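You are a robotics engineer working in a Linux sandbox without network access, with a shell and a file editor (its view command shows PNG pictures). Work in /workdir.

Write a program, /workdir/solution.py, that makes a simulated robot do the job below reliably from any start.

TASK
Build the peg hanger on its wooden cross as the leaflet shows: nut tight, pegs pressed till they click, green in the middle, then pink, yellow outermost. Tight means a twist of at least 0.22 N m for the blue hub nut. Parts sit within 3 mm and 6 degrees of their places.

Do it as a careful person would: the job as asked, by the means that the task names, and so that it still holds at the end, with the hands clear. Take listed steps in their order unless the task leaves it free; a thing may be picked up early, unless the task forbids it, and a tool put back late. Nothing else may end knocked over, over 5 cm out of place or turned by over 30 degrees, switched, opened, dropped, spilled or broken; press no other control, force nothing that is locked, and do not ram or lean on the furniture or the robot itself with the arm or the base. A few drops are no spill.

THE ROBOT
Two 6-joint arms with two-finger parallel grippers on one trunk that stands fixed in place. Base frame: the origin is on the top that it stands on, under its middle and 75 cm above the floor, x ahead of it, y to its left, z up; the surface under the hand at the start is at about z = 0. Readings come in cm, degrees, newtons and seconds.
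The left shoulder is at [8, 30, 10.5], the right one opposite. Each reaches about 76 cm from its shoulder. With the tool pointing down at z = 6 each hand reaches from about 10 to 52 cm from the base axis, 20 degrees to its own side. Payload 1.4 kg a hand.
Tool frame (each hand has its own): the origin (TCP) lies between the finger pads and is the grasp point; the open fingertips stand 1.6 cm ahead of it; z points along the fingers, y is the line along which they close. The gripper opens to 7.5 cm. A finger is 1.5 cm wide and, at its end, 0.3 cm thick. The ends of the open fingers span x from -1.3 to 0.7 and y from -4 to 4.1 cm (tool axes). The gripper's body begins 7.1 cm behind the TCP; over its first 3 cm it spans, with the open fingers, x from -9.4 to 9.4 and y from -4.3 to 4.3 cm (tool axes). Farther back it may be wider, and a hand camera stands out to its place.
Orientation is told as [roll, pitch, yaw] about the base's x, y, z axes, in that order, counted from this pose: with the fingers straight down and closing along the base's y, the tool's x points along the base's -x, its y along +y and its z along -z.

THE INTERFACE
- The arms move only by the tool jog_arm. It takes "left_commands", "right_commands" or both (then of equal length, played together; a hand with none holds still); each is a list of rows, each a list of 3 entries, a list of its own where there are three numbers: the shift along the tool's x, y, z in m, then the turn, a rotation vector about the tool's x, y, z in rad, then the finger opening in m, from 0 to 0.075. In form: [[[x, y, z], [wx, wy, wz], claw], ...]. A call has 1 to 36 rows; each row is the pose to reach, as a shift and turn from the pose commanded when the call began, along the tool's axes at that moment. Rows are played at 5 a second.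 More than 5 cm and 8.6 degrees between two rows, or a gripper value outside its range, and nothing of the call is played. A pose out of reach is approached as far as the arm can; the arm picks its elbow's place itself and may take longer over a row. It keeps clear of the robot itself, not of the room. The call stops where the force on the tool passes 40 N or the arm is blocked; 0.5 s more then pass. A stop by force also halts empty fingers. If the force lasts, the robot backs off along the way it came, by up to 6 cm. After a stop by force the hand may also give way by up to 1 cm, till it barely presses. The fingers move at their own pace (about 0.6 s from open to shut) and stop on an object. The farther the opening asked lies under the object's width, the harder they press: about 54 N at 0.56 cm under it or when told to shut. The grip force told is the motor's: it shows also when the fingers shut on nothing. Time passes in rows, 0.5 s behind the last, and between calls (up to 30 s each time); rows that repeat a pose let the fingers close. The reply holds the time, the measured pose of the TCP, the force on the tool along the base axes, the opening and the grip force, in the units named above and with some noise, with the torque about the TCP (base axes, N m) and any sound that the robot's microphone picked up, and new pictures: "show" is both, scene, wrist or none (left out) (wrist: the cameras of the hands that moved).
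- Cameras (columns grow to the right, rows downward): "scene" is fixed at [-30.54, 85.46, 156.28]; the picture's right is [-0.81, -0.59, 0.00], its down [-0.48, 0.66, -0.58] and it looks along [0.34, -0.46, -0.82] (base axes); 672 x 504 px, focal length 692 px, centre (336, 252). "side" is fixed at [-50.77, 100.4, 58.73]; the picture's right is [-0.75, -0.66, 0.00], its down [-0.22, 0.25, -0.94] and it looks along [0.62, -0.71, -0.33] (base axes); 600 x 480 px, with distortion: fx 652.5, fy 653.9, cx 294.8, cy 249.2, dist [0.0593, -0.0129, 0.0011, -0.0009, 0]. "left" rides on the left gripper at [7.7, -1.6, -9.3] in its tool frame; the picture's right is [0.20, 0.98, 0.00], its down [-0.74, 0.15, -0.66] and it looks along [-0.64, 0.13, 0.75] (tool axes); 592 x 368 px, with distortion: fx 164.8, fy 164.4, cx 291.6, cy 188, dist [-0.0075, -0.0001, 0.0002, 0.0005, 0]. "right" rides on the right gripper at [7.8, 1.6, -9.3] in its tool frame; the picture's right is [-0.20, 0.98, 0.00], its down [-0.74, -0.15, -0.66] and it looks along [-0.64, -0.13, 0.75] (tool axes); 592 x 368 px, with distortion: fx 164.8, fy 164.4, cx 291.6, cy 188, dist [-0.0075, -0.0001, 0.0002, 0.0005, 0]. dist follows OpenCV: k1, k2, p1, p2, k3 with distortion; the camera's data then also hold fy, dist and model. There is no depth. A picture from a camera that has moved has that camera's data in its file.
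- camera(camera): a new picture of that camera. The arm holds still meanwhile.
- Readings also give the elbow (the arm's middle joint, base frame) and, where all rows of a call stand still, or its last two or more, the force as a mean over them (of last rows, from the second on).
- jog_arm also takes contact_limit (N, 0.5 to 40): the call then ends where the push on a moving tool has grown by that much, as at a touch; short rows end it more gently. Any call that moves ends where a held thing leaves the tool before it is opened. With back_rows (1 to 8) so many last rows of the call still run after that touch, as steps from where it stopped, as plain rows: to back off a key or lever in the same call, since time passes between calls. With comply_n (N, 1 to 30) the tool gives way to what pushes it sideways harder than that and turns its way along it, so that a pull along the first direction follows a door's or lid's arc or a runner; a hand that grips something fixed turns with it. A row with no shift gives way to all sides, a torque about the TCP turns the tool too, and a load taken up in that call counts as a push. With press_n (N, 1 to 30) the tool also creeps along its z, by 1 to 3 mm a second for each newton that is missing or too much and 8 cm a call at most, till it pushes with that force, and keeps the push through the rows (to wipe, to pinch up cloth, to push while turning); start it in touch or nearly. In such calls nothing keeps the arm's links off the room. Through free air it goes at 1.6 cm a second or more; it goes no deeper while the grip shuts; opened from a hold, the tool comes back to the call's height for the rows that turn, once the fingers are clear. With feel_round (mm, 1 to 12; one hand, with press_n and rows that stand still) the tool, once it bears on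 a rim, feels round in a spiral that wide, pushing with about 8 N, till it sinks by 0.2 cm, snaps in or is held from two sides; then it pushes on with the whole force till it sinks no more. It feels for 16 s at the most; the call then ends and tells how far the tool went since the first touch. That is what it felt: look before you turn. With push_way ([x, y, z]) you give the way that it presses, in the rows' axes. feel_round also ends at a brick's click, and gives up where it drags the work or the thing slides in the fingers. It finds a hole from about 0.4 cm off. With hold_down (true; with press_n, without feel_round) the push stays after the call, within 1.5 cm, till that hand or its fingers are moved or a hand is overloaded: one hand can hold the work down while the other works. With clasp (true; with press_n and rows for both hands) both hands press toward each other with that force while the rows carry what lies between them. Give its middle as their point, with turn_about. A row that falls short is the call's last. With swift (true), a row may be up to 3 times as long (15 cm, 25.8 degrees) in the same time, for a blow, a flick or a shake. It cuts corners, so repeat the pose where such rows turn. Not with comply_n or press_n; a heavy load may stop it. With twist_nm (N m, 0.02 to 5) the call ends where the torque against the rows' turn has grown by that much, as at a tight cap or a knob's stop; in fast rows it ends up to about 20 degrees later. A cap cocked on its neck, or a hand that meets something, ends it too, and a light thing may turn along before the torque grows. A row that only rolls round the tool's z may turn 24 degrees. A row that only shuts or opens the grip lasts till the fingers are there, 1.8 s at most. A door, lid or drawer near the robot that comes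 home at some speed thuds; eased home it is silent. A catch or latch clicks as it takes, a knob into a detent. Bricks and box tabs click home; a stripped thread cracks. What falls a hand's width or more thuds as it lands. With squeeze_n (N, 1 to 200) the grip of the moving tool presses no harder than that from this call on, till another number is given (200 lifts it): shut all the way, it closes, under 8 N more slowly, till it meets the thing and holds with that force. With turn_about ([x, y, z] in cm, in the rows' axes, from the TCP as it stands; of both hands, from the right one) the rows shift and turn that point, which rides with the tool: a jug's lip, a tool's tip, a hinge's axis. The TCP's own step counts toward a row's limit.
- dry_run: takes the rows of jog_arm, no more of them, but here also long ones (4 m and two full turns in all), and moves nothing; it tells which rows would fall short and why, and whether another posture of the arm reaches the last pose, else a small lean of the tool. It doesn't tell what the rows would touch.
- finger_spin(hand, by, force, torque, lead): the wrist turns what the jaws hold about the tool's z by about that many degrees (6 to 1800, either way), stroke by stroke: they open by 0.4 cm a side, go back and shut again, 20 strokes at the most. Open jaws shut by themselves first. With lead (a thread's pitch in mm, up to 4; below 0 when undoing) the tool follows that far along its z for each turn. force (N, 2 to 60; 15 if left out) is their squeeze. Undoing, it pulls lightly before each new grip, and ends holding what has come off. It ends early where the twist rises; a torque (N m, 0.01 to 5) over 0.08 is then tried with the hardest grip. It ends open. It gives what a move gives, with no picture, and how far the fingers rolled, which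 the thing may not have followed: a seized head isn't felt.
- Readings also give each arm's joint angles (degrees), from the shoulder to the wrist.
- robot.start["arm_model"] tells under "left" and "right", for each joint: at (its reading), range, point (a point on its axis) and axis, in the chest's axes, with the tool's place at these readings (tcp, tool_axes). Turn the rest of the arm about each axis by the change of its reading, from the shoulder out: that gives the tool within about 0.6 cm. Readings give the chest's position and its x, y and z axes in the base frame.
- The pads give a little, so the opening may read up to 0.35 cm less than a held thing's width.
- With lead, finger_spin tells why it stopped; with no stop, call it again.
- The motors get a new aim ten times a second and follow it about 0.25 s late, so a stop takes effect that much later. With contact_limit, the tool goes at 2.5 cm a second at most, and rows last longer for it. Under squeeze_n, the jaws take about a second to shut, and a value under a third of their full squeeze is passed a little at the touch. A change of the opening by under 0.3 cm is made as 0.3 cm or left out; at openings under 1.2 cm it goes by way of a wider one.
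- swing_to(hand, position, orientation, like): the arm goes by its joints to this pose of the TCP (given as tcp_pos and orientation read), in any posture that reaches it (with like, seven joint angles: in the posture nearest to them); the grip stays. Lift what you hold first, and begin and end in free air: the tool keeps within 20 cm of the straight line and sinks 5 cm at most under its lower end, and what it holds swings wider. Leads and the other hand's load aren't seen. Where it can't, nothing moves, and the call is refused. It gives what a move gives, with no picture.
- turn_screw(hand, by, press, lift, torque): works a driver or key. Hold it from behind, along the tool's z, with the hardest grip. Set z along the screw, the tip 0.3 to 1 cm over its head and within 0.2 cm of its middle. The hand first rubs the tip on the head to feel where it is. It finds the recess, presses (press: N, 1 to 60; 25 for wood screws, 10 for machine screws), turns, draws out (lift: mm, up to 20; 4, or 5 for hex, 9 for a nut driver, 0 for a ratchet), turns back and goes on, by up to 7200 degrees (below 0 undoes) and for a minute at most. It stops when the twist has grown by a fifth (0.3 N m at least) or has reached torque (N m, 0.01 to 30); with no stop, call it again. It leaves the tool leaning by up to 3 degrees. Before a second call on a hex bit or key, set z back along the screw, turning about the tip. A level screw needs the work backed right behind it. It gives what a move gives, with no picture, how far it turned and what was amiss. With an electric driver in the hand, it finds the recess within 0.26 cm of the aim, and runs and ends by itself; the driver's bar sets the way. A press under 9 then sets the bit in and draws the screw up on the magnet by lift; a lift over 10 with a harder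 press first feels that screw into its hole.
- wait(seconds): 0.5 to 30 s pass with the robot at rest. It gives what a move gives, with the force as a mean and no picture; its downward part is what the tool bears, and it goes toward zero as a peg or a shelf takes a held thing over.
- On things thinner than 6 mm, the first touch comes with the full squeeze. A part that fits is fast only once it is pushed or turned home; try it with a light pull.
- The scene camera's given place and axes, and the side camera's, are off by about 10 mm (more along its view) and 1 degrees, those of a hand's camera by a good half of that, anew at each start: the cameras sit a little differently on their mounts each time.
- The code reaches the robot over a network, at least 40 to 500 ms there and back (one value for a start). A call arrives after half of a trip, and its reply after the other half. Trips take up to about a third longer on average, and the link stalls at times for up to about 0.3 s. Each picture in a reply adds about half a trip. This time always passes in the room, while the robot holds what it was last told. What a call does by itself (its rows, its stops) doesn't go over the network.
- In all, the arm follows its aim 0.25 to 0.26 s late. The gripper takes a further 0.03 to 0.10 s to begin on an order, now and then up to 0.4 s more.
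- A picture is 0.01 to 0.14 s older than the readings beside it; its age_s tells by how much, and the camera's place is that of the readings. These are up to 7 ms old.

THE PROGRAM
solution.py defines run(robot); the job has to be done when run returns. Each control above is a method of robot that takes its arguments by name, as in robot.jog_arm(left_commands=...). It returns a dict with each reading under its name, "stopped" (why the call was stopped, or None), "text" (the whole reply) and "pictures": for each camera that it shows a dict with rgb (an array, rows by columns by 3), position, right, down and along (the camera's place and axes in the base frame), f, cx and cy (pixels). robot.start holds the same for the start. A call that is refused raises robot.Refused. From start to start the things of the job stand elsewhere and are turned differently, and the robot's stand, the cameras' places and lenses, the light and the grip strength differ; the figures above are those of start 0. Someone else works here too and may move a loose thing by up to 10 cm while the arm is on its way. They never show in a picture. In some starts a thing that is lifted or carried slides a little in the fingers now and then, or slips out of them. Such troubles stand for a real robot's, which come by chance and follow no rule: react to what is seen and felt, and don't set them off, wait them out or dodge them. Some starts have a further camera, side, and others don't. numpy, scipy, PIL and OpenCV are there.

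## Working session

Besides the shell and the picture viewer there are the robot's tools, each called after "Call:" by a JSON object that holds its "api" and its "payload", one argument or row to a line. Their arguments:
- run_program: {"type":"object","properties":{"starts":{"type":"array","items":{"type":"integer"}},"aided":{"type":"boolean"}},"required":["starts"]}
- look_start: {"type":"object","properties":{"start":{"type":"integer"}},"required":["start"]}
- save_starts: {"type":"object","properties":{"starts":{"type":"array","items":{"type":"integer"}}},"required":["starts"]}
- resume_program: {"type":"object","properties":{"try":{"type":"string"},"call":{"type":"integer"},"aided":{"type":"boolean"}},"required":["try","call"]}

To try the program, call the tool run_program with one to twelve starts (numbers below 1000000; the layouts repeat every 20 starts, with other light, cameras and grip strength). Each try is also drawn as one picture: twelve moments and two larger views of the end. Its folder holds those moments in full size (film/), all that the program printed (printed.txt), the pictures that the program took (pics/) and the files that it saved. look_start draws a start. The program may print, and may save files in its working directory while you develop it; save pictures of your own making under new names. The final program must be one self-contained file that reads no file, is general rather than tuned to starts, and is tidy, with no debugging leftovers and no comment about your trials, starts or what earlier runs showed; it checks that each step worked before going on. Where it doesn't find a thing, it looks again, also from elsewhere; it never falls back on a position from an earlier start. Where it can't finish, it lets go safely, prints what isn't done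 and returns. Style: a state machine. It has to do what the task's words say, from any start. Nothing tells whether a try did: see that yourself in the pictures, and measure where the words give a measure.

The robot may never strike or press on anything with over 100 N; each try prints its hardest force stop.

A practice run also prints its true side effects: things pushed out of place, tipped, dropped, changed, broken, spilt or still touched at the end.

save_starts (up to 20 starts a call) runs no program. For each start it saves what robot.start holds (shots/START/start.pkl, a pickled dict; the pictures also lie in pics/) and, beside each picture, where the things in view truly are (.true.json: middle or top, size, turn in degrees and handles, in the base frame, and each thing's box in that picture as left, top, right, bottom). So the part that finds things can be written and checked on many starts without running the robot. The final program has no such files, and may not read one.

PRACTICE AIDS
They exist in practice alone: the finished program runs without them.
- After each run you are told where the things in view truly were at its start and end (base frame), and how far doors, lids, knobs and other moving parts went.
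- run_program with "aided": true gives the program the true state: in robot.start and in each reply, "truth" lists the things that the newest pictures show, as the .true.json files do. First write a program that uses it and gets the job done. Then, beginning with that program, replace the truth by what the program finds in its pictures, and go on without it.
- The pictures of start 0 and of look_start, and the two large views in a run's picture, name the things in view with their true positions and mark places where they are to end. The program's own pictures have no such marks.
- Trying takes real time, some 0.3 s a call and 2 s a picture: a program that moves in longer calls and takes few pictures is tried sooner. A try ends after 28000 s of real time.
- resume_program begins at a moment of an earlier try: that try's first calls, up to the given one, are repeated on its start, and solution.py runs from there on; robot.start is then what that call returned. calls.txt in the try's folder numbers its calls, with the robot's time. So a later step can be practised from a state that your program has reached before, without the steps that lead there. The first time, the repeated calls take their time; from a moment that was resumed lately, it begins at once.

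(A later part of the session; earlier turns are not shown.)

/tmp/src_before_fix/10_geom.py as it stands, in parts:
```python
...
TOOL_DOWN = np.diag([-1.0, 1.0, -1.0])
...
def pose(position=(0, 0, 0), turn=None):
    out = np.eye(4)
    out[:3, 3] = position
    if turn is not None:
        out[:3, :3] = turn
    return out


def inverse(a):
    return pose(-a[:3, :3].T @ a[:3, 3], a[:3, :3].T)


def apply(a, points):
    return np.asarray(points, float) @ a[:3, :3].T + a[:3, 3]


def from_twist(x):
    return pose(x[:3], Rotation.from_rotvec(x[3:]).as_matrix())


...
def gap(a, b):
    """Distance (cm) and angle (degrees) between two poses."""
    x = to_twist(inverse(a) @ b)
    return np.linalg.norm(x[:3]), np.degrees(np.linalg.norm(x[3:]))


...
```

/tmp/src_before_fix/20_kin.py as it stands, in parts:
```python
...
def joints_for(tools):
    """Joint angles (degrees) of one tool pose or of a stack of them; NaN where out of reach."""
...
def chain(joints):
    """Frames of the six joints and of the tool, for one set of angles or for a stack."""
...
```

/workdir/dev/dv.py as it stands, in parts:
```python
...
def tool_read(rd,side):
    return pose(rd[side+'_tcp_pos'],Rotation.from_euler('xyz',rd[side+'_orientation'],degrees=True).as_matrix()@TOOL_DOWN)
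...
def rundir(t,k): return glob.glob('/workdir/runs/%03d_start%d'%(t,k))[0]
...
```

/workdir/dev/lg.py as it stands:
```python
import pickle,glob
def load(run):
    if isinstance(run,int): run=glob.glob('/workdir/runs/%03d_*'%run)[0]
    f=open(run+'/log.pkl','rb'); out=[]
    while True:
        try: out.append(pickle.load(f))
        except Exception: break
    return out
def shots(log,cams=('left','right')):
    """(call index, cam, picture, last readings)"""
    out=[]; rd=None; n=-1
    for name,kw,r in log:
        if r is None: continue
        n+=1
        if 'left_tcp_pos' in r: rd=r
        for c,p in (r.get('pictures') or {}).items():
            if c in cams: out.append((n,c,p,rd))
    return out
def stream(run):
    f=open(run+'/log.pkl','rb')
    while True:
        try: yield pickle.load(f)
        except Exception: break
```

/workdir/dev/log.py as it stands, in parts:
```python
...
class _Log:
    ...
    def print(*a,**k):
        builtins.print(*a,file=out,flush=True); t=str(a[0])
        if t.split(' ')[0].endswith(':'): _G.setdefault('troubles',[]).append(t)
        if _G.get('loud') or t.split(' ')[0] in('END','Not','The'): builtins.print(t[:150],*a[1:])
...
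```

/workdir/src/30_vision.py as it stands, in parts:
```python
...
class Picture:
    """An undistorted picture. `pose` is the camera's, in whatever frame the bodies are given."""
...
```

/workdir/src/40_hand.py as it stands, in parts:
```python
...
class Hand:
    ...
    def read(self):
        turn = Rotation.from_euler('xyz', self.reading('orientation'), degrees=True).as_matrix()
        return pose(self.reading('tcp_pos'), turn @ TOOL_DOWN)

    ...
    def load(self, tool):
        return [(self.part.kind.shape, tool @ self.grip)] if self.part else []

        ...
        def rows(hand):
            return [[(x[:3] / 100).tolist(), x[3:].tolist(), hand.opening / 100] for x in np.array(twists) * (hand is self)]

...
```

```bash
cd /workdir; grep -vE '^    (turn|shut|push)|^      ' runs/011_start6/trace.txt | awk '/^FETCH.*yellow/{c++} c>=4' | cut -c1-150 | head -40; echo; grep -E '^(FETCH|SET_DOWN)' runs/011_start6/trace.txt | cut -c1-150 | tail -n 32 | awk '{$2="";$3=""; print}' | uniq -f3 | head -24
```

```text
FETCH n=412 t=964 cpu=225 right yellow peg cost 3.2 DETOUR grasp [-0.37  0.    4.23] lean 4/4 open 3.5 end [ 8.   -9.    0.79]
SET_DOWN n=420 t=995 cpu=226 right yellow peg cost 3.2 DETOUR grasp [-0.37  0.    4.23] lean 4/4 open 3.5 end [ 8.   -9.    0.79]
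CHOOSE n=426 t=1008 cpu=228 
FETCH n=426 t=1008 cpu=248 right yellow peg cost 3.9 DETOUR grasp [-0.37  0.    4.23] lean 4/4 open 3.5 end [  8.   -12.     0.79]
SET_DOWN n=434 t=1040 cpu=250 right yellow peg cost 3.9 DETOUR grasp [-0.37  0.    4.23] lean 4/4 open 3.5 end [  8.   -12.     0.79]
CHOOSE n=440 t=1052 cpu=252 
FETCH n=440 t=1052 cpu=266 right yellow peg cost 3.6 DETOUR grasp [-0.37  0.    4.23] lean 4/4 open 3.5 end [ 8.   -9.    0.79]
SET_DOWN n=446 t=1075 cpu=267 right yellow peg cost 3.6 DETOUR grasp [-0.37  0.    4.23] lean 4/4 open 3.5 end [ 8.   -9.    0.79]
CHOOSE n=453 t=1092 cpu=270 
FETCH n=453 t=1092 cpu=293 right yellow peg cost 4.2 DETOUR grasp [-0.31  0.    4.27] lean 12/12 open 3.5 end [  8.   -12.     0.79]
SET_DOWN n=460 t=1126 cpu=294 right yellow peg cost 4.2 DETOUR grasp [-0.31  0.    4.27] lean 12/12 open 3.5 end [  8.   -12.     0.79]
CHOOSE n=466 t=1137 cpu=296 
FETCH n=466 t=1137 cpu=311 right yellow peg cost 4.9 DETOUR grasp [-0.37  0.    6.13] lean 4/4 open 3.5 end [-7.    6.    0.79]
SET_DOWN n=473 t=1164 cpu=313 right yellow peg cost 4.9 DETOUR grasp [-0.37  0.    6.13] lean 4/4 open 3.5 end [-7.    6.    0.79]
SET_DOWN: the right hand finds no clear way
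RECOVER n=474 t=1170 cpu=319 
SET_DOWN n=474 t=1170 cpu=331 right yellow peg cost 2.8 DETOUR grasp [-0.35  0.    6.21] lean 4/4 open 3.4 end [ 8.   -9.    0.79]
CHOOSE n=481 t=1199 cpu=333 
FETCH n=481 t=1199 cpu=349 right yellow peg cost 4.0 DETOUR grasp [-0.4  0.   4.9] lean 1/0 open 3.5 end [-10.     6.     0.79]
SET_DOWN n=488 t=1228 cpu=350 right yellow peg cost 4.0 DETOUR grasp [-0.4  0.   4.9] lean 1/0 open 3.5 end [-10.     6.     0.79]
SET_DOWN: the right hand finds no clear way
RECOVER n=489 t=1234 cpu=354 
SET_DOWN n=490 t=1236 cpu=360 right yellow peg cost 3.0 DETOUR grasp [-0.45  0.    4.81] lean 1/0 open 3.4 end [  8.   -12.     0.79]
CHOOSE n=497 t=1257 cpu=361 
FETCH n=497 t=1257 cpu=368 right yellow peg cost 3.9 DETOUR grasp [-0.37  0.    4.23] lean 4/4 open 3.5 end [  8.   -12.     0.79]
SET_DOWN n=504 t=1274 cpu=368 right yellow peg cost 3.9 DETOUR grasp [-0.37  0.    4.23] lean 4/4 open 3.5 end [  8.   -12.     0.79]
CHOOSE n=510 t=1284 cpu=370 
FETCH n=510 t=1284 cpu=379 right yellow peg cost 3.9 DETOUR grasp [ 0.37 -0.    4.23] lean 4/4 open 3.5 end [  8.   -12.     0.79]
SET_DOWN n=518 t=1311 cpu=380 right yellow peg cost 3.9 DETOUR grasp [ 0.37 -0.    4.23] lean 4/4 open 3.5 end [  8.   -12.     0.79]
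    look 520 left located False [0. 0. 0.] [0. 0. 0.]
    look 521 left located False [0. 0. 0.] [0. 0. 0.]
    look 525 left located False [0. 0. 0.] [0. 0. 0.]
CHOOSE n=525 t=1329 cpu=382 
FETCH n=525 t=1329 cpu=391 right yellow peg cost 4.0 DETOUR grasp [-0.45  0.    4.84] lean 8/8 open 3.5 end [  8.   -12.     0.79]
SET_DOWN n=532 t=1355 cpu=393 right yellow peg cost 4.0 DETOUR grasp [-0.45  0.    4.84] lean 8/8 open 3.5 end [  8.   -12.     0.79]
    look 533 left located False [0. 0. 0.] [0. 0. 0.]
    look 534 left located False [0. 0. 0.] [0. 0. 0.]
    look 538 left located False [0. 0. 0.] [0. 0. 0.]
CHOOSE n=538 t=1367 cpu=395 
FETCH n=538 t=1367 cpu=406 right yellow peg cost 4.1 DETOUR grasp [-0.45  0.    4.84] lean 8/8 open 3.5 end [  8.   -12.     0.79]

FETCH   cpu=293 right yellow peg cost 4.2 DETOUR grasp [-0.31 0. 4.27] lean 12/12 open 3.5 end [ 8. -12. 0.79]
FETCH   cpu=311 right yellow peg cost 4.9 DETOUR grasp [-0.37 0. 6.13] lean 4/4 open 3.5 end [-7. 6. 0.79]
SET_DOWN:   hand finds no clear way
SET_DOWN   cpu=331 right yellow peg cost 2.8 DETOUR grasp [-0.35 0. 6.21] lean 4/4 open 3.4 end [ 8. -9. 0.79]
FETCH   cpu=349 right yellow peg cost 4.0 DETOUR grasp [-0.4 0. 4.9] lean 1/0 open 3.5 end [-10. 6. 0.79]
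SET_DOWN:   hand finds no clear way
SET_DOWN   cpu=360 right yellow peg cost 3.0 DETOUR grasp [-0.45 0. 4.81] lean 1/0 open 3.4 end [ 8. -12. 0.79]
FETCH   cpu=368 right yellow peg cost 3.9 DETOUR grasp [-0.37 0. 4.23] lean 4/4 open 3.5 end [ 8. -12. 0.79]
FETCH   cpu=379 right yellow peg cost 3.9 DETOUR grasp [ 0.37 -0. 4.23] lean 4/4 open 3.5 end [ 8. -12. 0.79]
FETCH   cpu=391 right yellow peg cost 4.0 DETOUR grasp [-0.45 0. 4.84] lean 8/8 open 3.5 end [ 8. -12. 0.79]
FETCH   cpu=406 right yellow peg cost 4.1 DETOUR grasp [-0.45 0. 4.84] lean 8/8 open 3.5 end [ 8. -12. 0.79]
FETCH   cpu=424 right yellow peg cost 3.3 DETOUR grasp [-0.4 0. 4.2] lean 0/0 open 3.5 end [ 8. -12. 0.79]
FETCH   cpu=444 right yellow peg cost 3.9 DETOUR grasp [-0.37 0. 4.93] lean 4/4 open 3.5 end [ 8. -12. 0.79]
FETCH   cpu=462 right yellow peg cost 3.9 DETOUR grasp [-0.4 0. 4.9] lean 0/0 open 3.5 end [ 8. -12. 0.79]
FETCH   cpu=477 right yellow peg cost 4.1 DETOUR grasp [-0.45 0. 4.84] lean 8/8 open 3.5 end [ 8. -12. 0.79]
FETCH   cpu=503 right yellow peg cost 3.6 DETOUR grasp [-0.4 0. 4.2] lean 0/0 open 3.5 end [ 8. -9. 0.79]
FETCH   cpu=533 right yellow peg cost 4.2 DETOUR grasp [-0.34 0. 4.25] lean 9/8 open 3.5 end [ 8. -12. 0.79]
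SET_DOWN   cpu=534 right yellow peg cost 4.2 DETOUR grasp [-0.34 0. 4.25] lean 8/8 open 3.5 end [ 8. -12. 0.79]
FETCH   cpu=550 right yellow peg cost 4.3 DETOUR grasp [-0.37 0. 5.63] lean 5/4 open 3.5 end [ 8. -9. 0.79]
SET_DOWN   cpu=552 right yellow peg cost 4.3 DETOUR grasp [-0.37 0. 5.63] lean 4/4 open 3.5 end [ 8. -9. 0.79]
```

```bash
cd /workdir; grep -vE '^    (turn|push)|^SCREW|^      .*peg.*t0 $|^(CHOOSE|ALIGN|PRESS|CARRY) |shut .* 3\.[23]' runs/011_start9/trace.txt | cut -c1-165 | awk '!/sight/ || ++s%1000==0' | head -120
```

```text
LOCATE n=0 t=0 cpu=1 
SURVEY n=3 t=14 cpu=11 
      hub [-0.01 -0.01  5.91] y0.0 t0.0 | off [-0.01 -0.01  0.01] y-90.0 t0 
      white arm [-2.77 33.03  2.52] y0.7 t13.6 | off [0.03 0.03 0.12] y1.0 t7 
      white arm [ 3.15 22.52  2.71] y0.0 t0.5 | off [-0.05  0.02  0.01] y0.0 t0 
      white arm [ 0.65 37.42  1.09] y-3.8 t0.4 | off [0.05 0.02 0.09] y-4.0 t0 
      white arm [-12.88  29.71   1.89] y-5.0 t12.7 | off [0.02 0.11 0.09] y-4.0 t0 
      blue nut [-13.04  18.1    2.26] y55.4 t7.2 | off [-0.14 -0.1  -0.04] y171.0 t0 
FETCH n=12 t=55 cpu=59 left white arm cost 0.4 seat grasp [3.35 0.   1.75] lean 0/0 open 3.4 end [ 2.39 -0.01  8.31]
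    measure 14 blue nut sup 0.00/0 [-13.04  18.1    2.26] y55.4 t7.2 | off [-0.14 -0.1  -0.04] y171.0 t0
    shut 17 1.09 57.1
FETCH n=31 t=114 cpu=64 left white arm cost 1.6 seat grasp [3.59 0.   1.74] lean 17/12 open 3.4 end [-0.02  2.42  8.32]
    measure 34 white arm sup 0.00/0 [-2.76 33.03  2.5 ] y1.4 t12.5 | off [0.04 0.03 0.1 ] y1.0 t7
    shut 39 1.12 56.8
    grip changed [ 0.08  0.03 -0.34] [-0.2  1.2  0.3]
FETCH n=82 t=195 cpu=79 left white arm cost 0.8 seat grasp [3.35 0.   1.75] lean 13/0 open 3.4 end [-0.   -2.43  8.35]
    shut 89 1.12 56.4
    grip changed [-0.   0.  -0.2] [0.3 1.  0.2]
FETCH n=106 t=236 cpu=89 left white arm cost 6.7 seat grasp [2.72 0.   1.88] lean 24/24 open 2.4 end [-2.46  0.03  8.34]
FETCH: the fingers do not get down to the white arm
RECOVER n=113 t=255 cpu=91 
SURVEY n=114 t=257 cpu=91 
    measure 119 pink peg sup 0.00/0 [ -7.49 -31.06   4.51] y-88.7 t0.2 | off [ 0.01 -0.06  0.01] y-90.0 t0
    measure 119 yellow peg sup 0.30/10 [ -7.51 -25.04   4.48] y88.1 t0.4 | off [-0.01 -0.04 -0.02] y-90.0 t0
      hub [-0.05  0.01  5.94] y-0.0 t0.0 | off [-0.05  0.01  0.04] y-89.0 t0 
      white arm [-0.08 -7.09  9.33] y-91.0 t0.1 | off [0.02 0.01 0.03] y-91.0 t0 seat [-0.05  0.06 -0.  ] [ 0.   0.1 -1. ]
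      white arm [7.13 0.   9.32] y-0.6 t0.2 | off [0.03 0.   0.02] y-1.0 t0 seat [ 0.03  0.04 -0.  ] [ 0.1  0.2 -0.6]
      white arm [ 0.65 37.48  1.08] y-2.9 t0.7 | off [0.05 0.08 0.08] y-4.0 t0 
      white arm [0.   7.1  9.34] y88.6 t0.1 | off [0.   0.   0.04] y89.0 t0 seat [-0.06  0.06  0.  ] [ 0.   0.1 -1.4]
      blue nut [-12.99  18.09   2.19] y55.2 t5.0 | off [-0.09 -0.11 -0.11] y171.0 t0 
FETCH n=119 t=279 cpu=95 left white arm cost 10.0 seat grasp [2.72 0.   1.88] lean 24/24 open 2.4 end [-2.45  0.01  8.34]
    shut 127 1.09 57.0
SURVEY n=145 t=329 cpu=100 
      hub [-0.05 -0.01  5.91] y-0.0 t0.0 | off [-0.05 -0.01  0.01] y-89.0 t0 
      white arm [-0.08 -7.1   9.35] y-91.0 t0.1 | off [0.02 0.   0.05] y-91.0 t0 seat [-0.06  0.07  0.04] [-0.   0.1 -1. ]
      white arm [ 7.14 -0.    9.34] y-0.5 t0.2 | off [ 0.04 -0.    0.04] y-1.0 t0 seat [0.05 0.05 0.04] [ 0.1  0.2 -0.5]
      white arm [-7.24  0.06  9.32] y178.2 t0.1 | off [-0.04 -0.04  0.02] y178.0 t0 seat [0.04 0.08 0.01] [-0.   0.  -1.8]
      white arm [-0.01  7.1   9.36] y88.7 t0.1 | off [-0.01 -0.    0.06] y88.0 t0 seat [-0.04  0.06  0.05] [ 0.1  0.  -1.3]
      blue nut [-13.02  18.17   2.25] y55.2 t4.4 | off [-0.12 -0.03 -0.05] y171.0 t0 
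FETCH n=149 t=350 cpu=107 left blue nut cost 1.4 seat grasp [0.19 0.   2.39] lean 8/12 open 5.6 end [-0.06 -0.01 10.51]
FETCH: the blue nut is no longer where it was
RECOVER n=151 t=359 cpu=107 
SURVEY n=152 t=361 cpu=107 
      hub [-0.05  0.02  5.92] y-0.0 t0.0 | off [-0.05  0.02  0.02] y-89.0 t0 
      white arm [-0.1  -7.09  9.36] y-91.2 t0.0 | off [0.   0.01 0.06] y-91.0 t0 seat [-0.04  0.05  0.04] [-0.   0.  -1.2]
      white arm [7.15 0.05 9.34] y-0.2 t0.3 | off [0.05 0.05 0.04] y-1.0 t0 seat [0.05 0.05 0.04] [ 0.1  0.3 -0.2]
      white arm [-7.26  0.09  9.32] y178.3 t0.2 | off [-0.06 -0.01  0.02] y178.0 t0 seat [0.06 0.07 0.02] [ 0.   0.1 -1.7]
      white arm [-0.    7.12  9.34] y88.6 t0.2 | off [-0.    0.02  0.04] y88.0 t0 seat [-0.06  0.07  0.04] [ 0.1  0.2 -1.4]
      blue nut [-13.03  18.09   2.26] y43.5 t6.8 | off [-0.13 -0.11 -0.04] y171.0 t0 
FETCH n=161 t=399 cpu=116 left blue nut cost 3.0 seat grasp [0.49 0.41 2.21] lean 31/36 open 5.6 end [-0.05  0.02 10.52]
    grip changed [-0.21  0.02 -0.09] [0.2 3.5 0. ]
    ! 244 None stopped in row 8 (left hand): the torque grew by the amount asked; the commanded pose is now the measured one 
TIGHTEN n=245 t=600 cpu=127 
SURVEY n=267 t=627 cpu=131 
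    ! 268 None None OUT OF REACH
      hub [-0.01 -0.01  5.89] y0.0 t0.0 | off [-0.01 -0.01 -0.01] y-92.0 t0 
      white arm [-0.3  -7.15  9.33] y-91.8 t0.1 | off [ 0.   -0.05  0.03] y-92.0 t0 seat [-0.   -0.14  0.03] [ 0.1 -0.  -1.8]
      white arm [ 7.06 -0.05  9.33] y1.1 t0.2 | off [-0.04 -0.05  0.03] y1.0 t0 seat [-0.08 -0.13  0.04] [0.1 0.1 1.1]
      white arm [-7.16  0.19  9.31] y178.6 t0.1 | off [-0.06 -0.01  0.01] y179.0 t0 seat [-0.01 -0.08  0.02] [ 0.1  0.1 -1.4]
      white arm [0.02 7.15 9.35] y91.0 t0.3 | off [-0.08 -0.05  0.05] y91.0 t0 seat [ 0.01 -0.12  0.07] [0.2 0.2 1. ]
      blue nut [-0.02 -0.   10.87] y-0.0 t0.0 | off [-0.02 -0.    0.07] y-82.0 t0 seat [ 0.    0.   -1.13] [-0. -0. -0.]
FETCH n=271 t=644 cpu=139 left green peg cost 1.5 seat grasp [ 0.47 -0.    4.11] lean 12/12 open 3.5 end [-0.02 -0.   11.47]
    look 273 left located False [0. 0. 0.] [0. 0. 0.]
FETCH: the green peg is no longer where it was
RECOVER n=273 t=653 cpu=140 
SURVEY n=273 t=653 cpu=140 
    ! 275 None None OUT OF REACH
    ! 276 None None OUT OF REACH
    ! 277 None None OUT OF REACH
    ! 278 None None OUT OF REACH
    look 278 left located False [0. 0. 0.] [0. 0. 0.]
SURVEY: jog_arm was refused: row 1 steps farther than a row can; nothing moved
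RECOVER n=279 t=671 cpu=142 
SURVEY n=279 t=671 cpu=142 
      hub [-0.02  0.06  5.9 ] y0.0 t0.0 | off [-0.02  0.06 -0.  ] y-92.0 t0 
      white arm [-0.32 -7.13  9.35] y-92.0 t0.1 | off [-0.02 -0.03  0.05] y-92.0 t0 seat [ 0.04 -0.13  0.05] [ 0.1 -0.1 -2. ]
      white arm [7.06 0.03 9.33] y1.6 t0.2 | off [-0.04  0.03  0.03] y1.0 t0 seat [-0.07 -0.16  0.04] [0.1 0.1 1.6]
      white arm [-7.17  0.24  9.33] y178.5 t0.2 | off [-0.07  0.04  0.03] y179.0 t0 seat [ 0.   -0.06  0.04] [ 0.2  0.1 -1.5]
      white arm [0.04 7.18 9.34] y91.0 t0.3 | off [-0.06 -0.02  0.04] y91.0 t0 seat [-0.03 -0.13  0.06] [0.3 0.2 1. ]
      blue nut [-0.02  0.04 10.9 ] y-0.0 t0.0 | off [-0.02  0.04  0.1 ] y-82.0 t0 seat [-0.   -0.01 -1.1 ] [-0. -0. -0.]
FETCH n=288 t=710 cpu=157 right green peg cost 2.6 seat grasp [ 0.55 -0.    3.93] lean 32/32 open 3.5 end [-0.02  0.04 11.5 ]
    shut 296 1.22 56.9
    grip changed [-0.15 -0.03  0.05] [-0.4  4.2 -0.3]
    grip changed [-0.14  0.04  0.08] [ 0.8  3.3 -1.7]
    grip changed [ 0.45 -0.01 -0.15] [-0.6 -9.6  0.1]
    grip changed [-0.36  0.02  0.17] [ 0.5  8.6 -0.9]
    grip changed [ 0.08 -0.04  0.03] [-0.6 -2.8  0.6]
    ! 318 snap None 
FETCH n=322 t=782 cpu=176 left pink peg cost 1.1 seat grasp [-0.45  0.    4.14] lean 8/8 open 3.5 end [6.71 0.02 9.43]
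    shut 328 1.22 56.7
    look 331 right located False [0. 0. 0.] [0. 0. 0.]
    look 334 right located False [0. 0. 0.] [0. 0. 0.]
    look 338 right located False [0. 0. 0.] [0. 0. 0.]
    ! 340 snap None 
    look 344 right located False [0. 0. 0.] [0. 0. 0.]
FETCH n=344 t=826 cpu=182 left pink peg cost 1.7 seat grasp [-0.51  0.    4.04] lean 20/20 open 3.5 end [0.04 6.83 9.44]
    measure 346 yellow peg sup 0.93/14 [ -0.51 -31.01   4.48] y-88.1 t0.9 | off [-0.01 -0.01 -0.02] y-90.0 t0
    shut 351 1.22 57.1
    ! 362 snap None 
FETCH n=366 t=867 cpu=189 right pink peg cost 1.9 seat grasp [ 0.51 -0.    4.04] lean 20/20 open 3.5 end [-0.3  -6.78  9.45]
    measure 368 yellow peg sup 0.57/7 [ -0.43 -19.02   4.48] y-91.2 t1.2 | off [ 0.07 -0.02 -0.02] y-90.0 t0
    shut 371 1.22 57.1
    ! 380 snap None 
FETCH n=384 t=900 cpu=194 left pink peg cost 2.3 seat grasp [ 0.54 -0.    3.97] lean 28/28 open 3.5 end [-6.82  0.23  9.43]
    look 386 left located True [ 0.21 -0.23  0.03] [-0.1  0.1  0.3]
    measure 386 yellow peg sup 0.00/0 [ -0.54 -18.92   4.57] y-91.3 t0.9 | off [-0.04  0.08  0.07] y-90.0 t0
    measure 386 yellow peg sup 0.00/0 [  6.41 -18.92   4.58] y90.8 t0.8 | off [-0.09  0.08  0.08] y-90.0 t0
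    shut 390 1.22 57.4
    ! 402 snap None 
FETCH n=406 t=936 cpu=200 left yellow peg cost 1.2 seat grasp [ 0.45 -0.    4.14] lean 8/8 open 3.5 end [11.71  0.01  9.43]
    shut 413 1.22 56.6
    ! 424 snap None 
FETCH n=428 t=973 cpu=203 left yellow peg cost 1.3 seat grasp [-0.37  0.    4.23] lean 5/4 open 3.5 end [-0.05 11.83  9.42]
    look 432 left located True [ 0.17  0.37 -0.07] [-0.6  0.4 -0. ]
    measure 432 yellow peg sup 0.00/76 [ -0.5  -19.08   4.55] y-93.7 t0.2 | off [-2.8   0.52  1.45] y-100.0 t66
FETCH: the yellow peg is not between the fingers
RECOVER n=432 t=986 cpu=204 
SURVEY n=433 t=988 cpu=204 
    measure 438 yellow peg sup 0.02/43 [ -0.5  -19.06   4.55] y-93.7 t0.2 | off [-3.2   1.34  2.85] y-119.0 t96
      hub [-0.06 -0.01  5.9 ] y0.0 t0.0 | off [-0.06 -0.01  0.  ] y-92.0 t0 
```

```bash
cd /workdir; export OMP_NUM_THREADS=1; cat > dev/t16.py <<'E'
"""t16.py TRY START LO HI: calls with joints"""
exec(open('/workdir/dev/dv.py').read())
t,k,lo,hi=map(int,sys.argv[1:5]); n=-1
for name,kw,r in lg.stream(rundir(t,k)):
    if r is None: continue
    n+=1
    if n==0: sh={s:pose(r['chest position'],np.array(r['chest axes']).T)@pose((*r['arm_model'][s]['point'][0][:2],0)) for s in('left','right')}
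    if lo<=n<=hi:
        print(n,{a:len(b) if 'commands' in a else b for a,b in kw.items()},r['time'])
        for s in('left','right'):
            if s+'_commands' in kw and np.abs(np.array([x[0]+x[1] for x in kw[s+'_commands']])).max()>0: print('    ',s,r[s+'_tcp_pos'],r[s+'_joint angles'],joints_for(inverse(sh[s])@tool_read(r,s)).round(1),'F',r[s+'_contact_force'],r[s+'_width'])
        for l in r['text'].split('\n'):
            if 'reach' in l or 'stopp' in l or 'heard' in l: print('     ',l[:420])
    if n>hi: break
E
python dev/t16.py 11 9 266 281
```

```text
266 {'show': 'none', 'left_commands': 1, 'squeeze_n': 200} 625.5
267 {'show': 'none', 'left_commands': 3} 626.7
     left [29.63, 12.79, 15.5] [31.1, 6.6, 0.0, 90.2, 76.5, 89.1, 31.2] [-31.1   6.6  90.3  76.4  -0.8 -31.1] F [-1.1, 0.8, -0.9] 4.75
268 {'show': 'wrist', 'right_commands': 16} 628.6
     right [43.1, 3.7, 18.83] [41.2, 36.0, 0.0, 45.3, 68.4, 77.4, -38.9] [ 41.2  36.   45.3  68.3  12.5 -38.9] F [3.5, 1.5, 1.8] 7.49
      right hand out of reach, approached as far as the arm can: row 6 (row 6: the arm would meet the other arm; short by 1.2 cm and 1.0 degrees)
269 {'show': 'none', 'left_commands': 12} 634.5
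     left [25.86, 46.35, 24.99] [-39.6, -9.5, 0.0, 84.5, 80.5, 89.8, 0.5] [39.7 -9.4 84.5 80.5 -0.2 -0.4] F [1.4, 0.3, 0.4] 4.75
270 {'show': 'wrist', 'left_commands': 16} 641.1
     left [31.9, 21.23, 19.78] [23.8, -9.0, 0.0, 96.7, 71.0, 90.9, -29.4] [-23.8  -8.9  96.7  71.1   0.9  29.4] F [0.3, 1.1, 0.7] 7.46
271 {'show': 'wrist', 'left_commands': 11} 644.2
     left [20.02, 21.16, 20.19] [18.6, -43.6, 0.0, 118.3, 70.1, 82.0, 21.1] [-18.6 -43.6 118.3  70.1  -8.1 -21. ] F [-0.1, -1.1, -0.1] 7.46
272 {'show': 'none', 'right_commands': 11} 649.7
     right [22.08, -18.04, 21.5] [43.5, -28.0, 0.0, 106.4, 73.9, 103.8, 21.7] [ 43.4 -28.  106.4  73.9 -13.7  21.7] F [1.5, -0.4, 2.0] 0.0
273 {'show': 'wrist', 'left_commands': 15} 653.3
     left [37.35, -15.05, 15.06] [55.2, 54.7, 0.0, 20.6, 74.1, 82.1, -32.5] [-55.2  55.   20.1  74.3  -8.   32.6] F [-2.4, 3.9, -2.1] 3.56
274 {'show': 'wrist', 'right_commands': 13} 657.6
     right [26.46, -24.01, 15.35] [35.5, -35.3, 0.0, 128.3, 59.4, 101.7, -58.4] [ 35.7 -35.1 128.3  59.4 -11.7 -58.3] F [0.3, -0.1, 1.4] 7.49
275 {'show': 'wrist', 'right_commands': 14} 660.0
     right [23.13, -18.87, 14.64] [40.7, -18.4, 0.0, 114.8, 69.8, 95.8, -14.5] [ 40.8 -18.4 114.8  69.7  -5.8 -14.4] F [-1.2, -0.3, -0.1] 7.49
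      right hand out of reach, approached as far as the arm can: row 7 (row 7: the arm would meet the other arm; short by 1.3 cm and 8.0 degrees)
276 {'show': 'wrist', 'right_commands': 17} 661.1
     right [23.14, -18.88, 14.65] [40.7, -18.4, 0.0, 114.8, 69.8, 95.8, -14.5] [ 40.8 -18.4 114.8  69.7  -5.8 -14.5] F [-1.7, -1.0, -1.3] 7.49
      right hand out of reach, approached as far as the arm can: row 1 (row 1: the arm would meet the other arm; short by 1.2 cm and 4.0 degrees)
277 {'show': 'wrist', 'right_commands': 24} 662.2
     right [23.14, -18.88, 14.65] [40.7, -18.4, 0.0, 114.8, 69.8, 95.8, -14.5] [ 40.8 -18.4 114.8  69.7  -5.8 -14.5] F [-0.5, -0.5, -0.5] 7.49
      right hand out of reach, approached as far as the arm can: row 1 (row 1: the arm would meet the other arm; short by 1.2 cm and 3.0 degrees)
278 {'show': 'wrist', 'left_commands': 21} 665.5
     left [41.47, 16.61, 22.16] [22.9, 19.7, 0.0, 58.6, 82.9, 87.3, -31.1] [-22.9  19.7  58.6  82.9  -2.7  31.2] F [1.7, -0.9, 1.8] 7.46
      left hand out of reach, approached as far as the arm can: row 12 (row 12: joint 4 at its end (1 is at the shoulder); short by 2.9 cm and 4.0 degrees)
279 {'show': 'none', 'left_commands': 21} 670.8
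     left [29.9, 41.43, 16.88] [-31.3, 0.5, 0.0, 93.4, 82.4, 93.8, 58.8] [ 31.4   0.5  93.4  82.4   3.7 -58.8] F [3.1, 1.7, 1.4] 7.46
280 {'show': 'wrist', 'right_commands': 8} 673.5
     right [26.34, -23.62, 15.26] [36.4, -34.6, 0.0, 128.0, 59.5, 101.4, -57.2] [ 36.4 -34.6 128.   59.4 -11.4 -57.2] F [0.4, 0.9, 1.1] 7.49
281 {'show': 'wrist', 'right_commands': 14} 677.2
     right [20.4, -12.29, 14.74] [45.6, -1.7, 0.0, 101.0, 80.2, 90.1, 29.3] [ 45.6  -1.7 101.1  80.1  -0.2  29.3] F [-0.9, -1.3, -1.1] 7.49
```

```bash
cd /workdir; export OMP_NUM_THREADS=1; cat > dev/t17.py <<'E'
"""track the commanded pose"""
exec(open('/workdir/dev/dv.py').read())
t=int(sys.argv[1]); rows=[]
for k in map(int,sys.argv[2:]):
  n=-1
  for name,kw,r in lg.stream(rundir(t,k)):
    if r is None: continue
    n+=1
    if n==0:
        sh={s:pose(r['chest position'],np.array(r['chest axes']).T)@pose((*r['arm_model'][s]['point'][0][:2],0)) for s in('left','right')}
        cmd={s:pose(r[s+'_tcp_pos'],TOOL_DOWN) for s in sh}; print(k,[(r[s+'_tcp_pos'],r[s+'_orientation']) for s in sh])
    else:
        for s in sh:
            if s+'_commands' in kw:
                d,w,o=kw[s+'_commands'][-1]; x=np.r_[np.array(d)*100,w]; old=tool_read(last,s); new=tool_read(r,s); c0=cmd[s]
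                cmd[s]=cmd[s]@from_twist(x)
                if r.get('stopped'): cmd[s]=new
                if np.linalg.norm(x[:3])>8:
                    tgt=old@from_twist(x); e=new[:3,3]-tgt[:3,3]; pred=(c0[:3,:3]-old[:3,:3])@x[:3]
                    rows.append((k,n,s=='left',np.linalg.norm(x[:3]),*e,*pred,*(cmd[s][:3,3]-new[:3,3]),gap(cmd[s],new)[1],'out of reach' in r['text']))
    last=r
R=np.array(rows,float); np.save('/tmp/R.npy',R)
ok=R[:,-1]==0
for k in np.unique(R[:,0]):
  for l in (0,1):
    A=R[ok&(R[:,0]==k)&(R[:,2]==l)]
    print(k,l,len(A),'err rms',np.sqrt((A[:,4:7]**2).mean(0)),'max',np.abs(A[:,4:7]).max(0),'after pred',np.sqrt(((A[:,4:7]-A[:,7:10])**2).mean(0)),'cmd-meas',A[:,10:13].mean(0),A[:,10:13].std(0),'ang',A[:,13].mean().round(1),A[:,13].max().round(1))
print(R[(R[:,0]==9)&(R[:,1]>262)&(R[:,1]<285)])
E
python dev/t17.py 11 0 13 6 9
```

```text
0 [([39.68, 29.68, 11.72], [-0.2, 0.8, 0.0]), ([39.62, -29.67, 12.23], [0.2, 1.5, 0.0])]
13 [([20.84, 51.7, 11.58], [0.3, 0.4, 0.0]), ([39.64, -29.66, 12.21], [0.3, 1.6, 0.0])]
6 [([39.71, 29.65, 11.71], [-0.3, 0.8, -0.1]), ([39.7, -29.63, 12.2], [0.3, 1.4, -0.1])]
9 [([39.74, 29.66, 10.47], [-0.2, 0.8, 0.0]), ([39.69, -29.66, 12.19], [0.3, 1.4, 0.4])]
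0.0 0 34 err rms [0.69 0.56 2.61] max [ 3.41  2.25 10.2 ] after pred [22.5  17.1   3.73] cmd-meas [-12.15  11.58   0.94] [15.51 13.64  3.14] ang 54.9 78.1
0.0 1 32 err rms [0.2  0.15 0.27] max [0.51 0.31 0.57] after pred [0.29 0.18 0.33] cmd-meas [ 0.01 -0.05 -0.17] [0.21 0.13 0.15] ang 0.8 1.2
6.0 0 44 err rms [0.15 0.12 0.2 ] max [0.5  0.26 0.43] after pred [0.51 1.27 0.79] cmd-meas [-0.37  0.33 -0.12] [0.98 1.56 0.53] ang 1.7 21.6
6.0 1 39 err rms [0.19 0.16 0.26] max [0.49 0.43 0.76] after pred [0.51 0.3  0.51] cmd-meas [-0.15 -0.1  -0.11] [0.81 0.35 0.65] ang 1.0 5.9
9.0 0 43 err rms [0.37 0.7  1.56] max [1.76 3.9  7.68] after pred [14.63 12.48  3.63] cmd-meas [ 2.4  10.49 -3.19] [10.99 12.55  3.59] ang 29.2 58.5
9.0 1 58 err rms [0.51 0.4  0.45] max [2.63 2.41 2.67] after pred [10.56  6.72  2.88] cmd-meas [-9.63  5.63 -0.07] [13.16  7.74  2.27] ang 18.9 39.8
13.0 0 26 err rms [0.36 0.21 0.31] max [1.03 0.73 0.8 ] after pred [2.28 0.82 3.93] cmd-meas [-1.14  1.31 -1.1 ] [1.67 1.07 2.56] ang 6.9 10.6
13.0 1 42 err rms [0.18 0.18 0.23] max [0.49 0.43 0.58] after pred [0.21 0.19 0.23] cmd-meas [0.01 0.05 0.  ] [0.13 0.12 0.22] ang 0.6 1.2
[[  9.   268.     0.    17.69  10.51  -2.63  -0.55  -0.08   0.09  -0.28 -10.53   2.68   0.27  11.58   1.  ]
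 [  9.   269.     1.    35.26   0.19  -0.15  -0.02   0.22   0.     0.08   0.04   0.21   0.27   0.81   0.  ]
 [  9.   270.     1.    26.74  -0.18   0.33   0.17  -0.12   0.04  -0.31   0.1   -0.08  -0.2    0.99   0.  ]
 [  9.   271.     1.    11.9    0.01   0.05  -0.16  -0.     0.19   0.01   0.09   0.06  -0.03   0.42   0.  ]
 [  9.   272.     0.    30.42  -0.1    0.23   0.11   0.99  -0.92  -0.15  -9.4    1.52  -0.01  11.7    0.  ]
 [  9.   273.     1.    37.99   1.89  -2.41   2.67  -0.14  -0.12   0.26  -1.95   2.31  -2.43   9.     0.  ]
 [  9.   274.     0.     9.64  -0.14  -0.2    0.11   1.16  -0.41   1.53  -8.09   1.31   1.41  11.65   0.  ]
 [  9.   275.     0.    13.44   2.89  -6.77  -0.32  -0.61  -0.68  -2.42 -11.59   7.41  -0.68  35.65   1.  ]
 [  9.   276.     0.    17.   -15.39  -7.21  -0.36   1.29 -10.16  -1.73   5.09   4.45  -2.05  20.31   1.  ]
 [  9.   277.     0.    25.48  -2.97 -24.91  -4.44  -6.51   0.3   -5.36   1.55  29.67  -2.97  54.67   1.  ]
 [  9.   278.     1.    52.26  21.28 -17.85   7.2    0.76  -0.18   3.78 -22.25  19.77  -1.99  41.05   1.  ]
 [  9.   279.     1.    26.29  -2.63   0.97   1.22 -13.75 -10.58   6.21 -33.37   8.22   3.01  39.58   0.  ]
 [  9.   281.     0.    13.05   0.18  -0.19  -0.22  11.45   0.37   1.05   7.83  29.19  -2.49  54.67   0.  ]
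 [  9.   282.     0.    18.12  -0.4    0.     0.02  -7.05 -14.11  -5.14   1.18  15.07  -7.65  54.04   0.  ]
 [  9.   283.     0.    21.77   0.21  -0.04  -0.1   19.59   1.75   2.09  20.56  16.86  -5.45  54.44   0.  ]]
```

```bash
cd /workdir; export OMP_NUM_THREADS=1; cat > /tmp/a.py <<'E'
exec(open('/workdir/dev/dv.py').read())
n=-1
for name,kw,r in lg.stream(rundir(11,9)):
    if r is None: continue
    n+=1
    if n==0: sh=pose(r['chest position'],np.array(r['chest axes']).T)@pose((*r['arm_model']['left']['point'][0][:2],0))
    if n==273:
        for d,w,o in kw['left_commands']:
            T=tool_read(last,'left')@from_twist(np.r_[np.array(d)*100,w]); print(T[:3,3],joints_for(inverse(sh)@T).round(0))
        print(r['text'][:900])
    if 273<=n<=277: print(n,r['left_tcp_pos'],r['left_joint angles'],r['left_torque'],r['left_contact_force'])
    last=r
    if n>278: break
E
python /tmp/a.py; grep -c "OUT OF" runs/01[01]_start*/trace.txt; for k in 0 13 6; do for n in $(grep "OUT OF" runs/011_start$k/trace.txt | awk '{print $2}'); do python dev/t16.py 11 $k $n $n | cut -c1-210; done; done
```

```text
[21.86 19.93 22.04] [-21. -36. 111.  71.  -8. -17.]
[23.87 18.35 23.54] [-24. -28. 103.  72.  -8. -13.]
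[25.95 16.44 24.63] [-27. -20.  96.  72.  -8.  -8.]
[28.03 14.21 25.29] [-30. -13.  89.  73.  -8.  -4.]
[30.03 11.68 25.5 ] [-33.  -5.  81.  74.  -8.   0.]
[31.86  8.89 25.26] [-36.   3.  74.  75.  -8.   4.]
[33.45  5.88 24.57] [-39.  10.  67.  75.  -8.   8.]
[34.74  2.71 23.44] [-42.  18.  59.  76.  -8.  13.]
[35.68 -0.55 21.88] [-44.  26.  52.  77.  -8.  17.]
[36.23 -3.82 19.93] [-47.  33.  45.  78.  -8.  21.]
[36.36 -6.98 17.65] [-50.  41.  38.  78.  -8.  25.]
[36.1  -9.93 15.12] [-53.  48.  31.  79.  -8.  29.]
[ 35.46 -12.64  12.39] [-56.  55.  24.  80.  -8.  33.]
[ 35.46 -12.64  12.39] [-56.  55.  24.  80.  -8.  33.]
[ 35.46 -12.64  12.39] [-56.  55.  24.  80.  -8.  33.]
time: 653.3
left_tcp_pos: [37.35, -15.05, 15.06]
left_orientation: [11.5, -29.6, -93.0]
left_contact_force: [-2.4, 3.9, -2.1]
left_mean force: [-2.5, 3.22, -2.18]
left_torque: [-0.44, -0.29, 0.0]
left_width: 3.56
left_gripper_force: 0.0
left_joint angles: [55.2, 54.7, 0.0, 20.6, 74.1, 82.1, -32.5]
left_elbow: [19.4, 10.7, 25.8]
right_tcp_pos: [22.07, -18.04, 21.49]
right_orientation: [-1.6, -30.5, 18.8]
right_contact_force: [0.7, 0.0, 0.6]
right_mean force: [0.69, 0.5, 0.86]
right_torque: [-0.01, 0.0, 0.02]
right_width: 0.0
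right_gripper_force: 41.4
right_joint angles: [43.5, -28.0, 0.0, 106.4, 74.0, 103.7, 21.7]
right_elbow: [-1.5, -37.1, 33.79]
left joints allow a turn about the tool's z of: [80.0, 0.0]
chest position: [-0.01, -0.01, 10.52]
chest axes: [[1.0, 0.0, 0.0], [0.0, 1.0, 0.0], [0.0, 0.0, 1.0]]
273 [37.35, -15.05, 15.06] [55.2, 54.7, 0.0, 20.6, 74.1, 82.1, -32.5] [-0.44, -0.29, 0.0] [-2.4, 3.9, -2.1]
274 [37.14, -14.84, 11.23] [55.3, 56.4, 0.0, 25.4, 72.3, 82.1, -32.5] [-0.54, -0.32, -0.03] [-13.6, 18.5, -12.0]
275 [37.14, -14.84, 11.21] [55.3, 56.4, 0.0, 25.4, 72.3, 82.1, -32.5] [-0.5, -0.31, 0.03] [-12.8, 17.6, -13.2]
276 [37.14, -14.84, 11.2] [55.3, 56.4, 0.0, 25.4, 72.3, 82.1, -32.5] [-0.48, -0.32, 0.03] [-13.0, 17.8, -12.3]
277 [37.13, -14.84, 11.2] [55.3, 56.4, 0.0, 25.4, 72.3, 82.1, -32.5] [-0.5, -0.35, -0.02] [-12.5, 18.2, -12.7]
runs/010_start0/trace.txt:0
runs/010_start12/trace.txt:0
runs/010_start13/trace.txt:0
runs/010_start4/trace.txt:1
runs/010_start6/trace.txt:0
runs/010_start7/trace.txt:0
runs/011_start0/trace.txt:4
runs/011_start13/trace.txt:2
runs/011_start6/trace.txt:3
runs/011_start9/trace.txt:5
96 {'show': 'wrist', 'right_commands': 10} 237.6
     right [35.8, -8.66, 17.85] [37.9, 2.5, 0.0, 92.6, 54.3, 91.5, -13.8] [ 38.    2.5  92.6  54.3  -1.6 -13.8] F [-1.2, -2.1, -1.2] 7.48
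      right hand out of reach, approached as far as the arm can: row 5 (row 5: the arm would meet the other arm; short by 1.3 cm and 6.0 degrees)
97 {'show': 'wrist', 'right_commands': 32} 245.6
     right [31.49, -4.12, 19.17] [38.3, 9.9, 0.0, 79.8, 74.3, 88.6, 68.2] [38.3  9.9 79.8 74.2  1.4 68.2] F [1.6, 0.6, 1.1] 7.48
      right hand out of reach, approached as far as the arm can: row 31 (row 31: the arm would meet the other arm; short by 0.4 cm and 0.0 degrees)
213 {'show': 'wrist', 'right_commands': 14} 502.3
     right [41.42, -6.23, 18.56] [35.1, 15.5, 0.0, 75.9, 58.4, 85.0, -32.2] [ 35.1  15.5  76.   58.3   4.9 -32.1] F [0.0, -1.6, -0.1] 7.51
      right hand out of reach, approached as far as the arm can: row 9 (row 9: the arm would meet the other arm; short by 0.8 cm and 1.0 degrees)
214 {'show': 'wrist', 'right_commands': 29} 503.7
     right [41.2, -6.24, 19.09] [35.2, 14.5, 0.0, 76.2, 58.2, 85.0, -32.2] [ 35.2  14.5  76.2  58.2   5.  -32.2] F [1.4, 1.3, -0.2] 7.51
      right hand out of reach, approached as far as the arm can: row 1 (row 1: the arm would meet the other arm; short by 0.8 cm and 1.0 degrees)
96 {'show': 'wrist', 'right_commands': 12} 272.2
     right [31.12, 3.46, 16.4] [59.7, 15.7, 0.0, 80.7, 63.1, 91.8, -76.5] [ 59.7  15.8  80.6  63.2  -1.9 -76.4] F [0.8, -0.7, -2.0] 7.47
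      right hand out of reach, approached as far as the arm can: row 8 (row 8: the arm would meet the other arm; short by 0.7 cm and 2.0 degrees)
414 {'show': 'wrist', 'right_commands': 26} 1060.5
     right [32.73, 3.7, 18.7] [55.7, 19.7, 0.0, 69.7, 63.5, 92.6, -32.2] [ 55.7  19.7  69.6  63.6  -2.6 -32.1] F [1.8, -3.8, 0.2] 7.47
      right hand out of reach, approached as far as the arm can: row 24 (row 24: the arm would meet the other arm; short by 0.8 cm and 1.0 degrees)
111 {'show': 'wrist', 'right_commands': 13} 290.3
     right [26.45, -17.26, 17.54] [38.7, -22.5, 0.0, 113.3, 60.8, 100.3, 1.5] [ 38.8 -22.4 113.2  60.8 -10.3   1.5] F [0.0, 1.5, 0.6] 7.47
      right hand out of reach, approached as far as the arm can: row 6 (row 6: the arm would meet the other arm; short by 0.6 cm and 3.0 degrees)
112 {'show': 'wrist', 'right_commands': 9} 291.7
     right [26.16, -16.86, 17.59] [38.9, -22.8, 0.0, 113.3, 60.8, 99.4, 3.5] [ 39.  -22.7 113.3  60.8  -9.4   3.5] F [0.5, 1.1, 1.6] 7.47
      right hand out of reach, approached as far as the arm can: row 1 (row 1: the arm would meet the other arm; short by 0.5 cm and 2.0 degrees)
569 {'show': 'none', 'left_commands': 5} 1463.2
     left [42.82, 0.41, 14.2] [38.4, 38.1, 0.0, 49.9, 70.7, 90.0, 4.5] [-38.3  38.1  49.7  70.8  -0.1  -4.4] F [-1.0, 2.6, -1.7] 0.0
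      left hand out of reach, approached as far as the arm can: row 4 (row 4: the arm would meet the other arm; short by 1.9 cm and 6.0 degrees)
```

```bash
cd /workdir; export OMP_NUM_THREADS=1; cat > dev/t18.py <<'E'
exec(open('/workdir/dev/dv.py').read())
ev=[]; el=[]
for t,k in [(11,0),(11,13),(11,6),(11,9),(10,4),(10,0),(10,13),(10,7),(10,12),(10,6)]:
  n=-1
  for name,kw,r in lg.stream(rundir(t,k)):
    if r is None: continue
    n+=1
    if n==0:
        sh={s:pose(r['chest position'],np.array(r['chest axes']).T)@pose((*r['arm_model'][s]['point'][0][:2],0)) for s in('left','right')}
        mount={s:inverse(tool_read(r,s))@Picture(r['pictures'][s]).told for s in sh}
    else:
        J={s:joints_for(inverse(sh[s])@tool_read(r,s)) for s in sh}
        ev.append((t,k,n,'meet the other' in r['text'],{s:np.array([sh[s]@f for f in chain(J[s])]) for s in sh},mount,{s:r[s+'_width'] for s in sh}))
        for s in sh:
            if s+'_commands' in kw and not r.get('stopped') and 'out of reach' not in r['text']:
                d,w,o=kw[s+'_commands'][-1]; x=np.r_[np.array(d)*100,w]
                if np.linalg.norm(x[:3])>1:
                    tgt=tool_read(last,s)@from_twist(x); el.append((*joints_for(inverse(sh[s])@tgt),*gap(tgt,tool_read(r,s))))
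    last=r
pickle.dump(ev,open('/tmp/ev.pkl','wb')); el=np.array(el)
for lo,hi in((0,25),(25,30),(30,35),(35,40),(40,50),(50,70),(70,120),(120,140),(140,170)):
    A=el[(el[:,2]>lo)&(el[:,2]<=hi)]
    if len(A): print(lo,hi,len(A),np.median(A[:,6:],0),A[:,6:].max(0))
print('joint ranges',np.nanmin(el[:,:6],0),np.nanmax(el[:,:6],0))
E
python dev/t18.py; cat > dev/t19.py <<'E'
exec(open('/workdir/dev/dv.py').read())
ev=pickle.load(open('/tmp/ev.pkl','rb'))
def segs(F,m):
    P=F[:,:3,3]; T=F[6]; cam=apply(T,m[:3,3])
    return dict(upper=(P[1],P[2]),fore=(P[2],P[3]),wrist=(P[3],P[4]),hand=(P[4],apply(T,(-4.41,0,-7))),fing=(apply(T,(-4.41,0,-7)),P[6]),cam=(cam,cam+1e-3))
def sd(a,b):
    s=np.linspace(0,1,15)[:,None]; A=a[0]+(a[1]-a[0])*s; B=b[0]+(b[1]-b[0])*s
    return np.linalg.norm(A[:,None]-B,axis=2).min()
rows=[]
for t,k,n,hit,F,m,w in ev:
    L,R=segs(F['left'],m['left']),segs(F['right'],m['right'])
    if np.linalg.norm(F['left'][6][:3,3]-F['right'][6][:3,3])>45: continue
    D={(a,b):sd(L[a],R[b]) for a in L for b in R}; rows.append((hit,t,k,n,D))
for hit,t,k,n,D in rows:
    if hit: print(t,k,n,[(a+'-'+b,round(D[a,b],1)) for a,b in sorted(D,key=D.get)[:5]])
names=list(L)
print('min without stop'); 
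for i,a in enumerate(names): print(a,[(b,round(min(min(D[a,b],D[b,a]) for hit,t,k,n,D in rows if not hit and not any(h and (t,k)==(t2,k2) and 0<=n-n2<6 for h,t2,k2,n2,_ in [r for r in rows if r[0]])),1)) for b in names[i:]])
E
python dev/t19.py | sed 's/np.float64//g'
```

```text
0 25 8 [0.43 0.67] [4.07 9.37]
25 30 8 [0.24 0.4 ] [0.69 1.  ]
30 35 26 [0.4  0.63] [0.81 1.15]
35 40 47 [0.29 0.42] [1.34 3.2 ]
40 50 204 [0.47 0.76] [ 7.95 15.83]
50 70 447 [0.46 0.7 ] [10.37 21.08]
70 120 1216 [0.27 0.56] [ 6.38 16.27]
120 140 320 [0.26 0.45] [ 4.85 12.12]
140 170 26 [0.31 0.37] [0.49 0.86]
joint ranges [ -66.72  -58.73   20.75   27.89  -45.09 -111.52] [ 68.87  60.94 144.25  86.01  36.36 108.77]
11 0 96 [('hand-hand', (12.3)), ('hand-fing', (12.3)), ('fing-fing', (12.5)), ('fing-hand', (12.9)), ('wrist-hand', (13.4))]
11 0 97 [('cam-cam', (7.9)), ('fing-fing', (8.1)), ('hand-fing', (8.5)), ('hand-cam', (9.5)), ('wrist-cam', (9.7))]
11 0 213 [('hand-hand', (10.2)), ('hand-fing', (10.2)), ('fing-fing', (10.5)), ('fing-hand', (10.6)), ('wrist-hand', (11.9))]
11 0 214 [('hand-hand', (10.2)), ('hand-fing', (10.2)), ('fing-fing', (10.6)), ('fing-hand', (10.9)), ('wrist-hand', (11.7))]
11 13 96 [('fing-fing', (9.7)), ('cam-hand', (9.7)), ('cam-fing', (9.7)), ('hand-fing', (10.2)), ('hand-hand', (10.6))]
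11 13 414 [('hand-hand', (11.4)), ('hand-fing', (11.4)), ('fing-hand', (11.4)), ('fing-fing', (11.4)), ('hand-wrist', (14.3))]
11 6 111 [('hand-hand', (10.2)), ('hand-fing', (10.2)), ('fing-fing', (10.6)), ('wrist-hand', (11.2)), ('fing-hand', (11.3))]
11 6 112 [('hand-hand', (10.1)), ('hand-fing', (10.1)), ('fing-fing', (10.3)), ('wrist-hand', (11.1)), ('wrist-fing', (11.2))]
11 6 569 [('hand-hand', (14.2)), ('fing-hand', (14.2)), ('hand-wrist', (14.3)), ('fing-wrist', (14.4)), ('fing-fing', (14.6))]
11 9 268 [('hand-hand', (12.8)), ('hand-fing', (12.8)), ('fing-fing', (12.9)), ('fing-hand', (13.1)), ('wrist-hand', (14.5))]
11 9 275 [('hand-hand', (11.9)), ('hand-fing', (11.9)), ('fing-fing', (12.5)), ('fing-hand', (12.6)), ('wrist-hand', (12.8))]
11 9 276 [('hand-hand', (11.9)), ('hand-fing', (11.9)), ('fing-fing', (12.5)), ('fing-hand', (12.6)), ('wrist-hand', (12.8))]
11 9 277 [('hand-hand', (11.9)), ('hand-fing', (11.9)), ('fing-fing', (12.5)), ('fing-hand', (12.6)), ('wrist-hand', (12.8))]
min without stop
upper [('upper', (38.5)), ('fore', (18.0)), ('wrist', (17.6)), ('hand', (17.3)), ('fing', (17.4)), ('cam', (13.2))]
fore [('fore', (15.3)), ('wrist', (13.6)), ('hand', (12.5)), ('fing', (13.3)), ('cam', (11.5))]
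wrist [('wrist', (15.3)), ('hand', (12.0)), ('fing', (11.3)), ('cam', (12.0))]
hand [('hand', (11.5)), ('fing', (8.0)), ('cam', (5.4))]
fing [('fing', (7.9)), ('cam', (5.2))]
cam [('cam', (11.4))]
```

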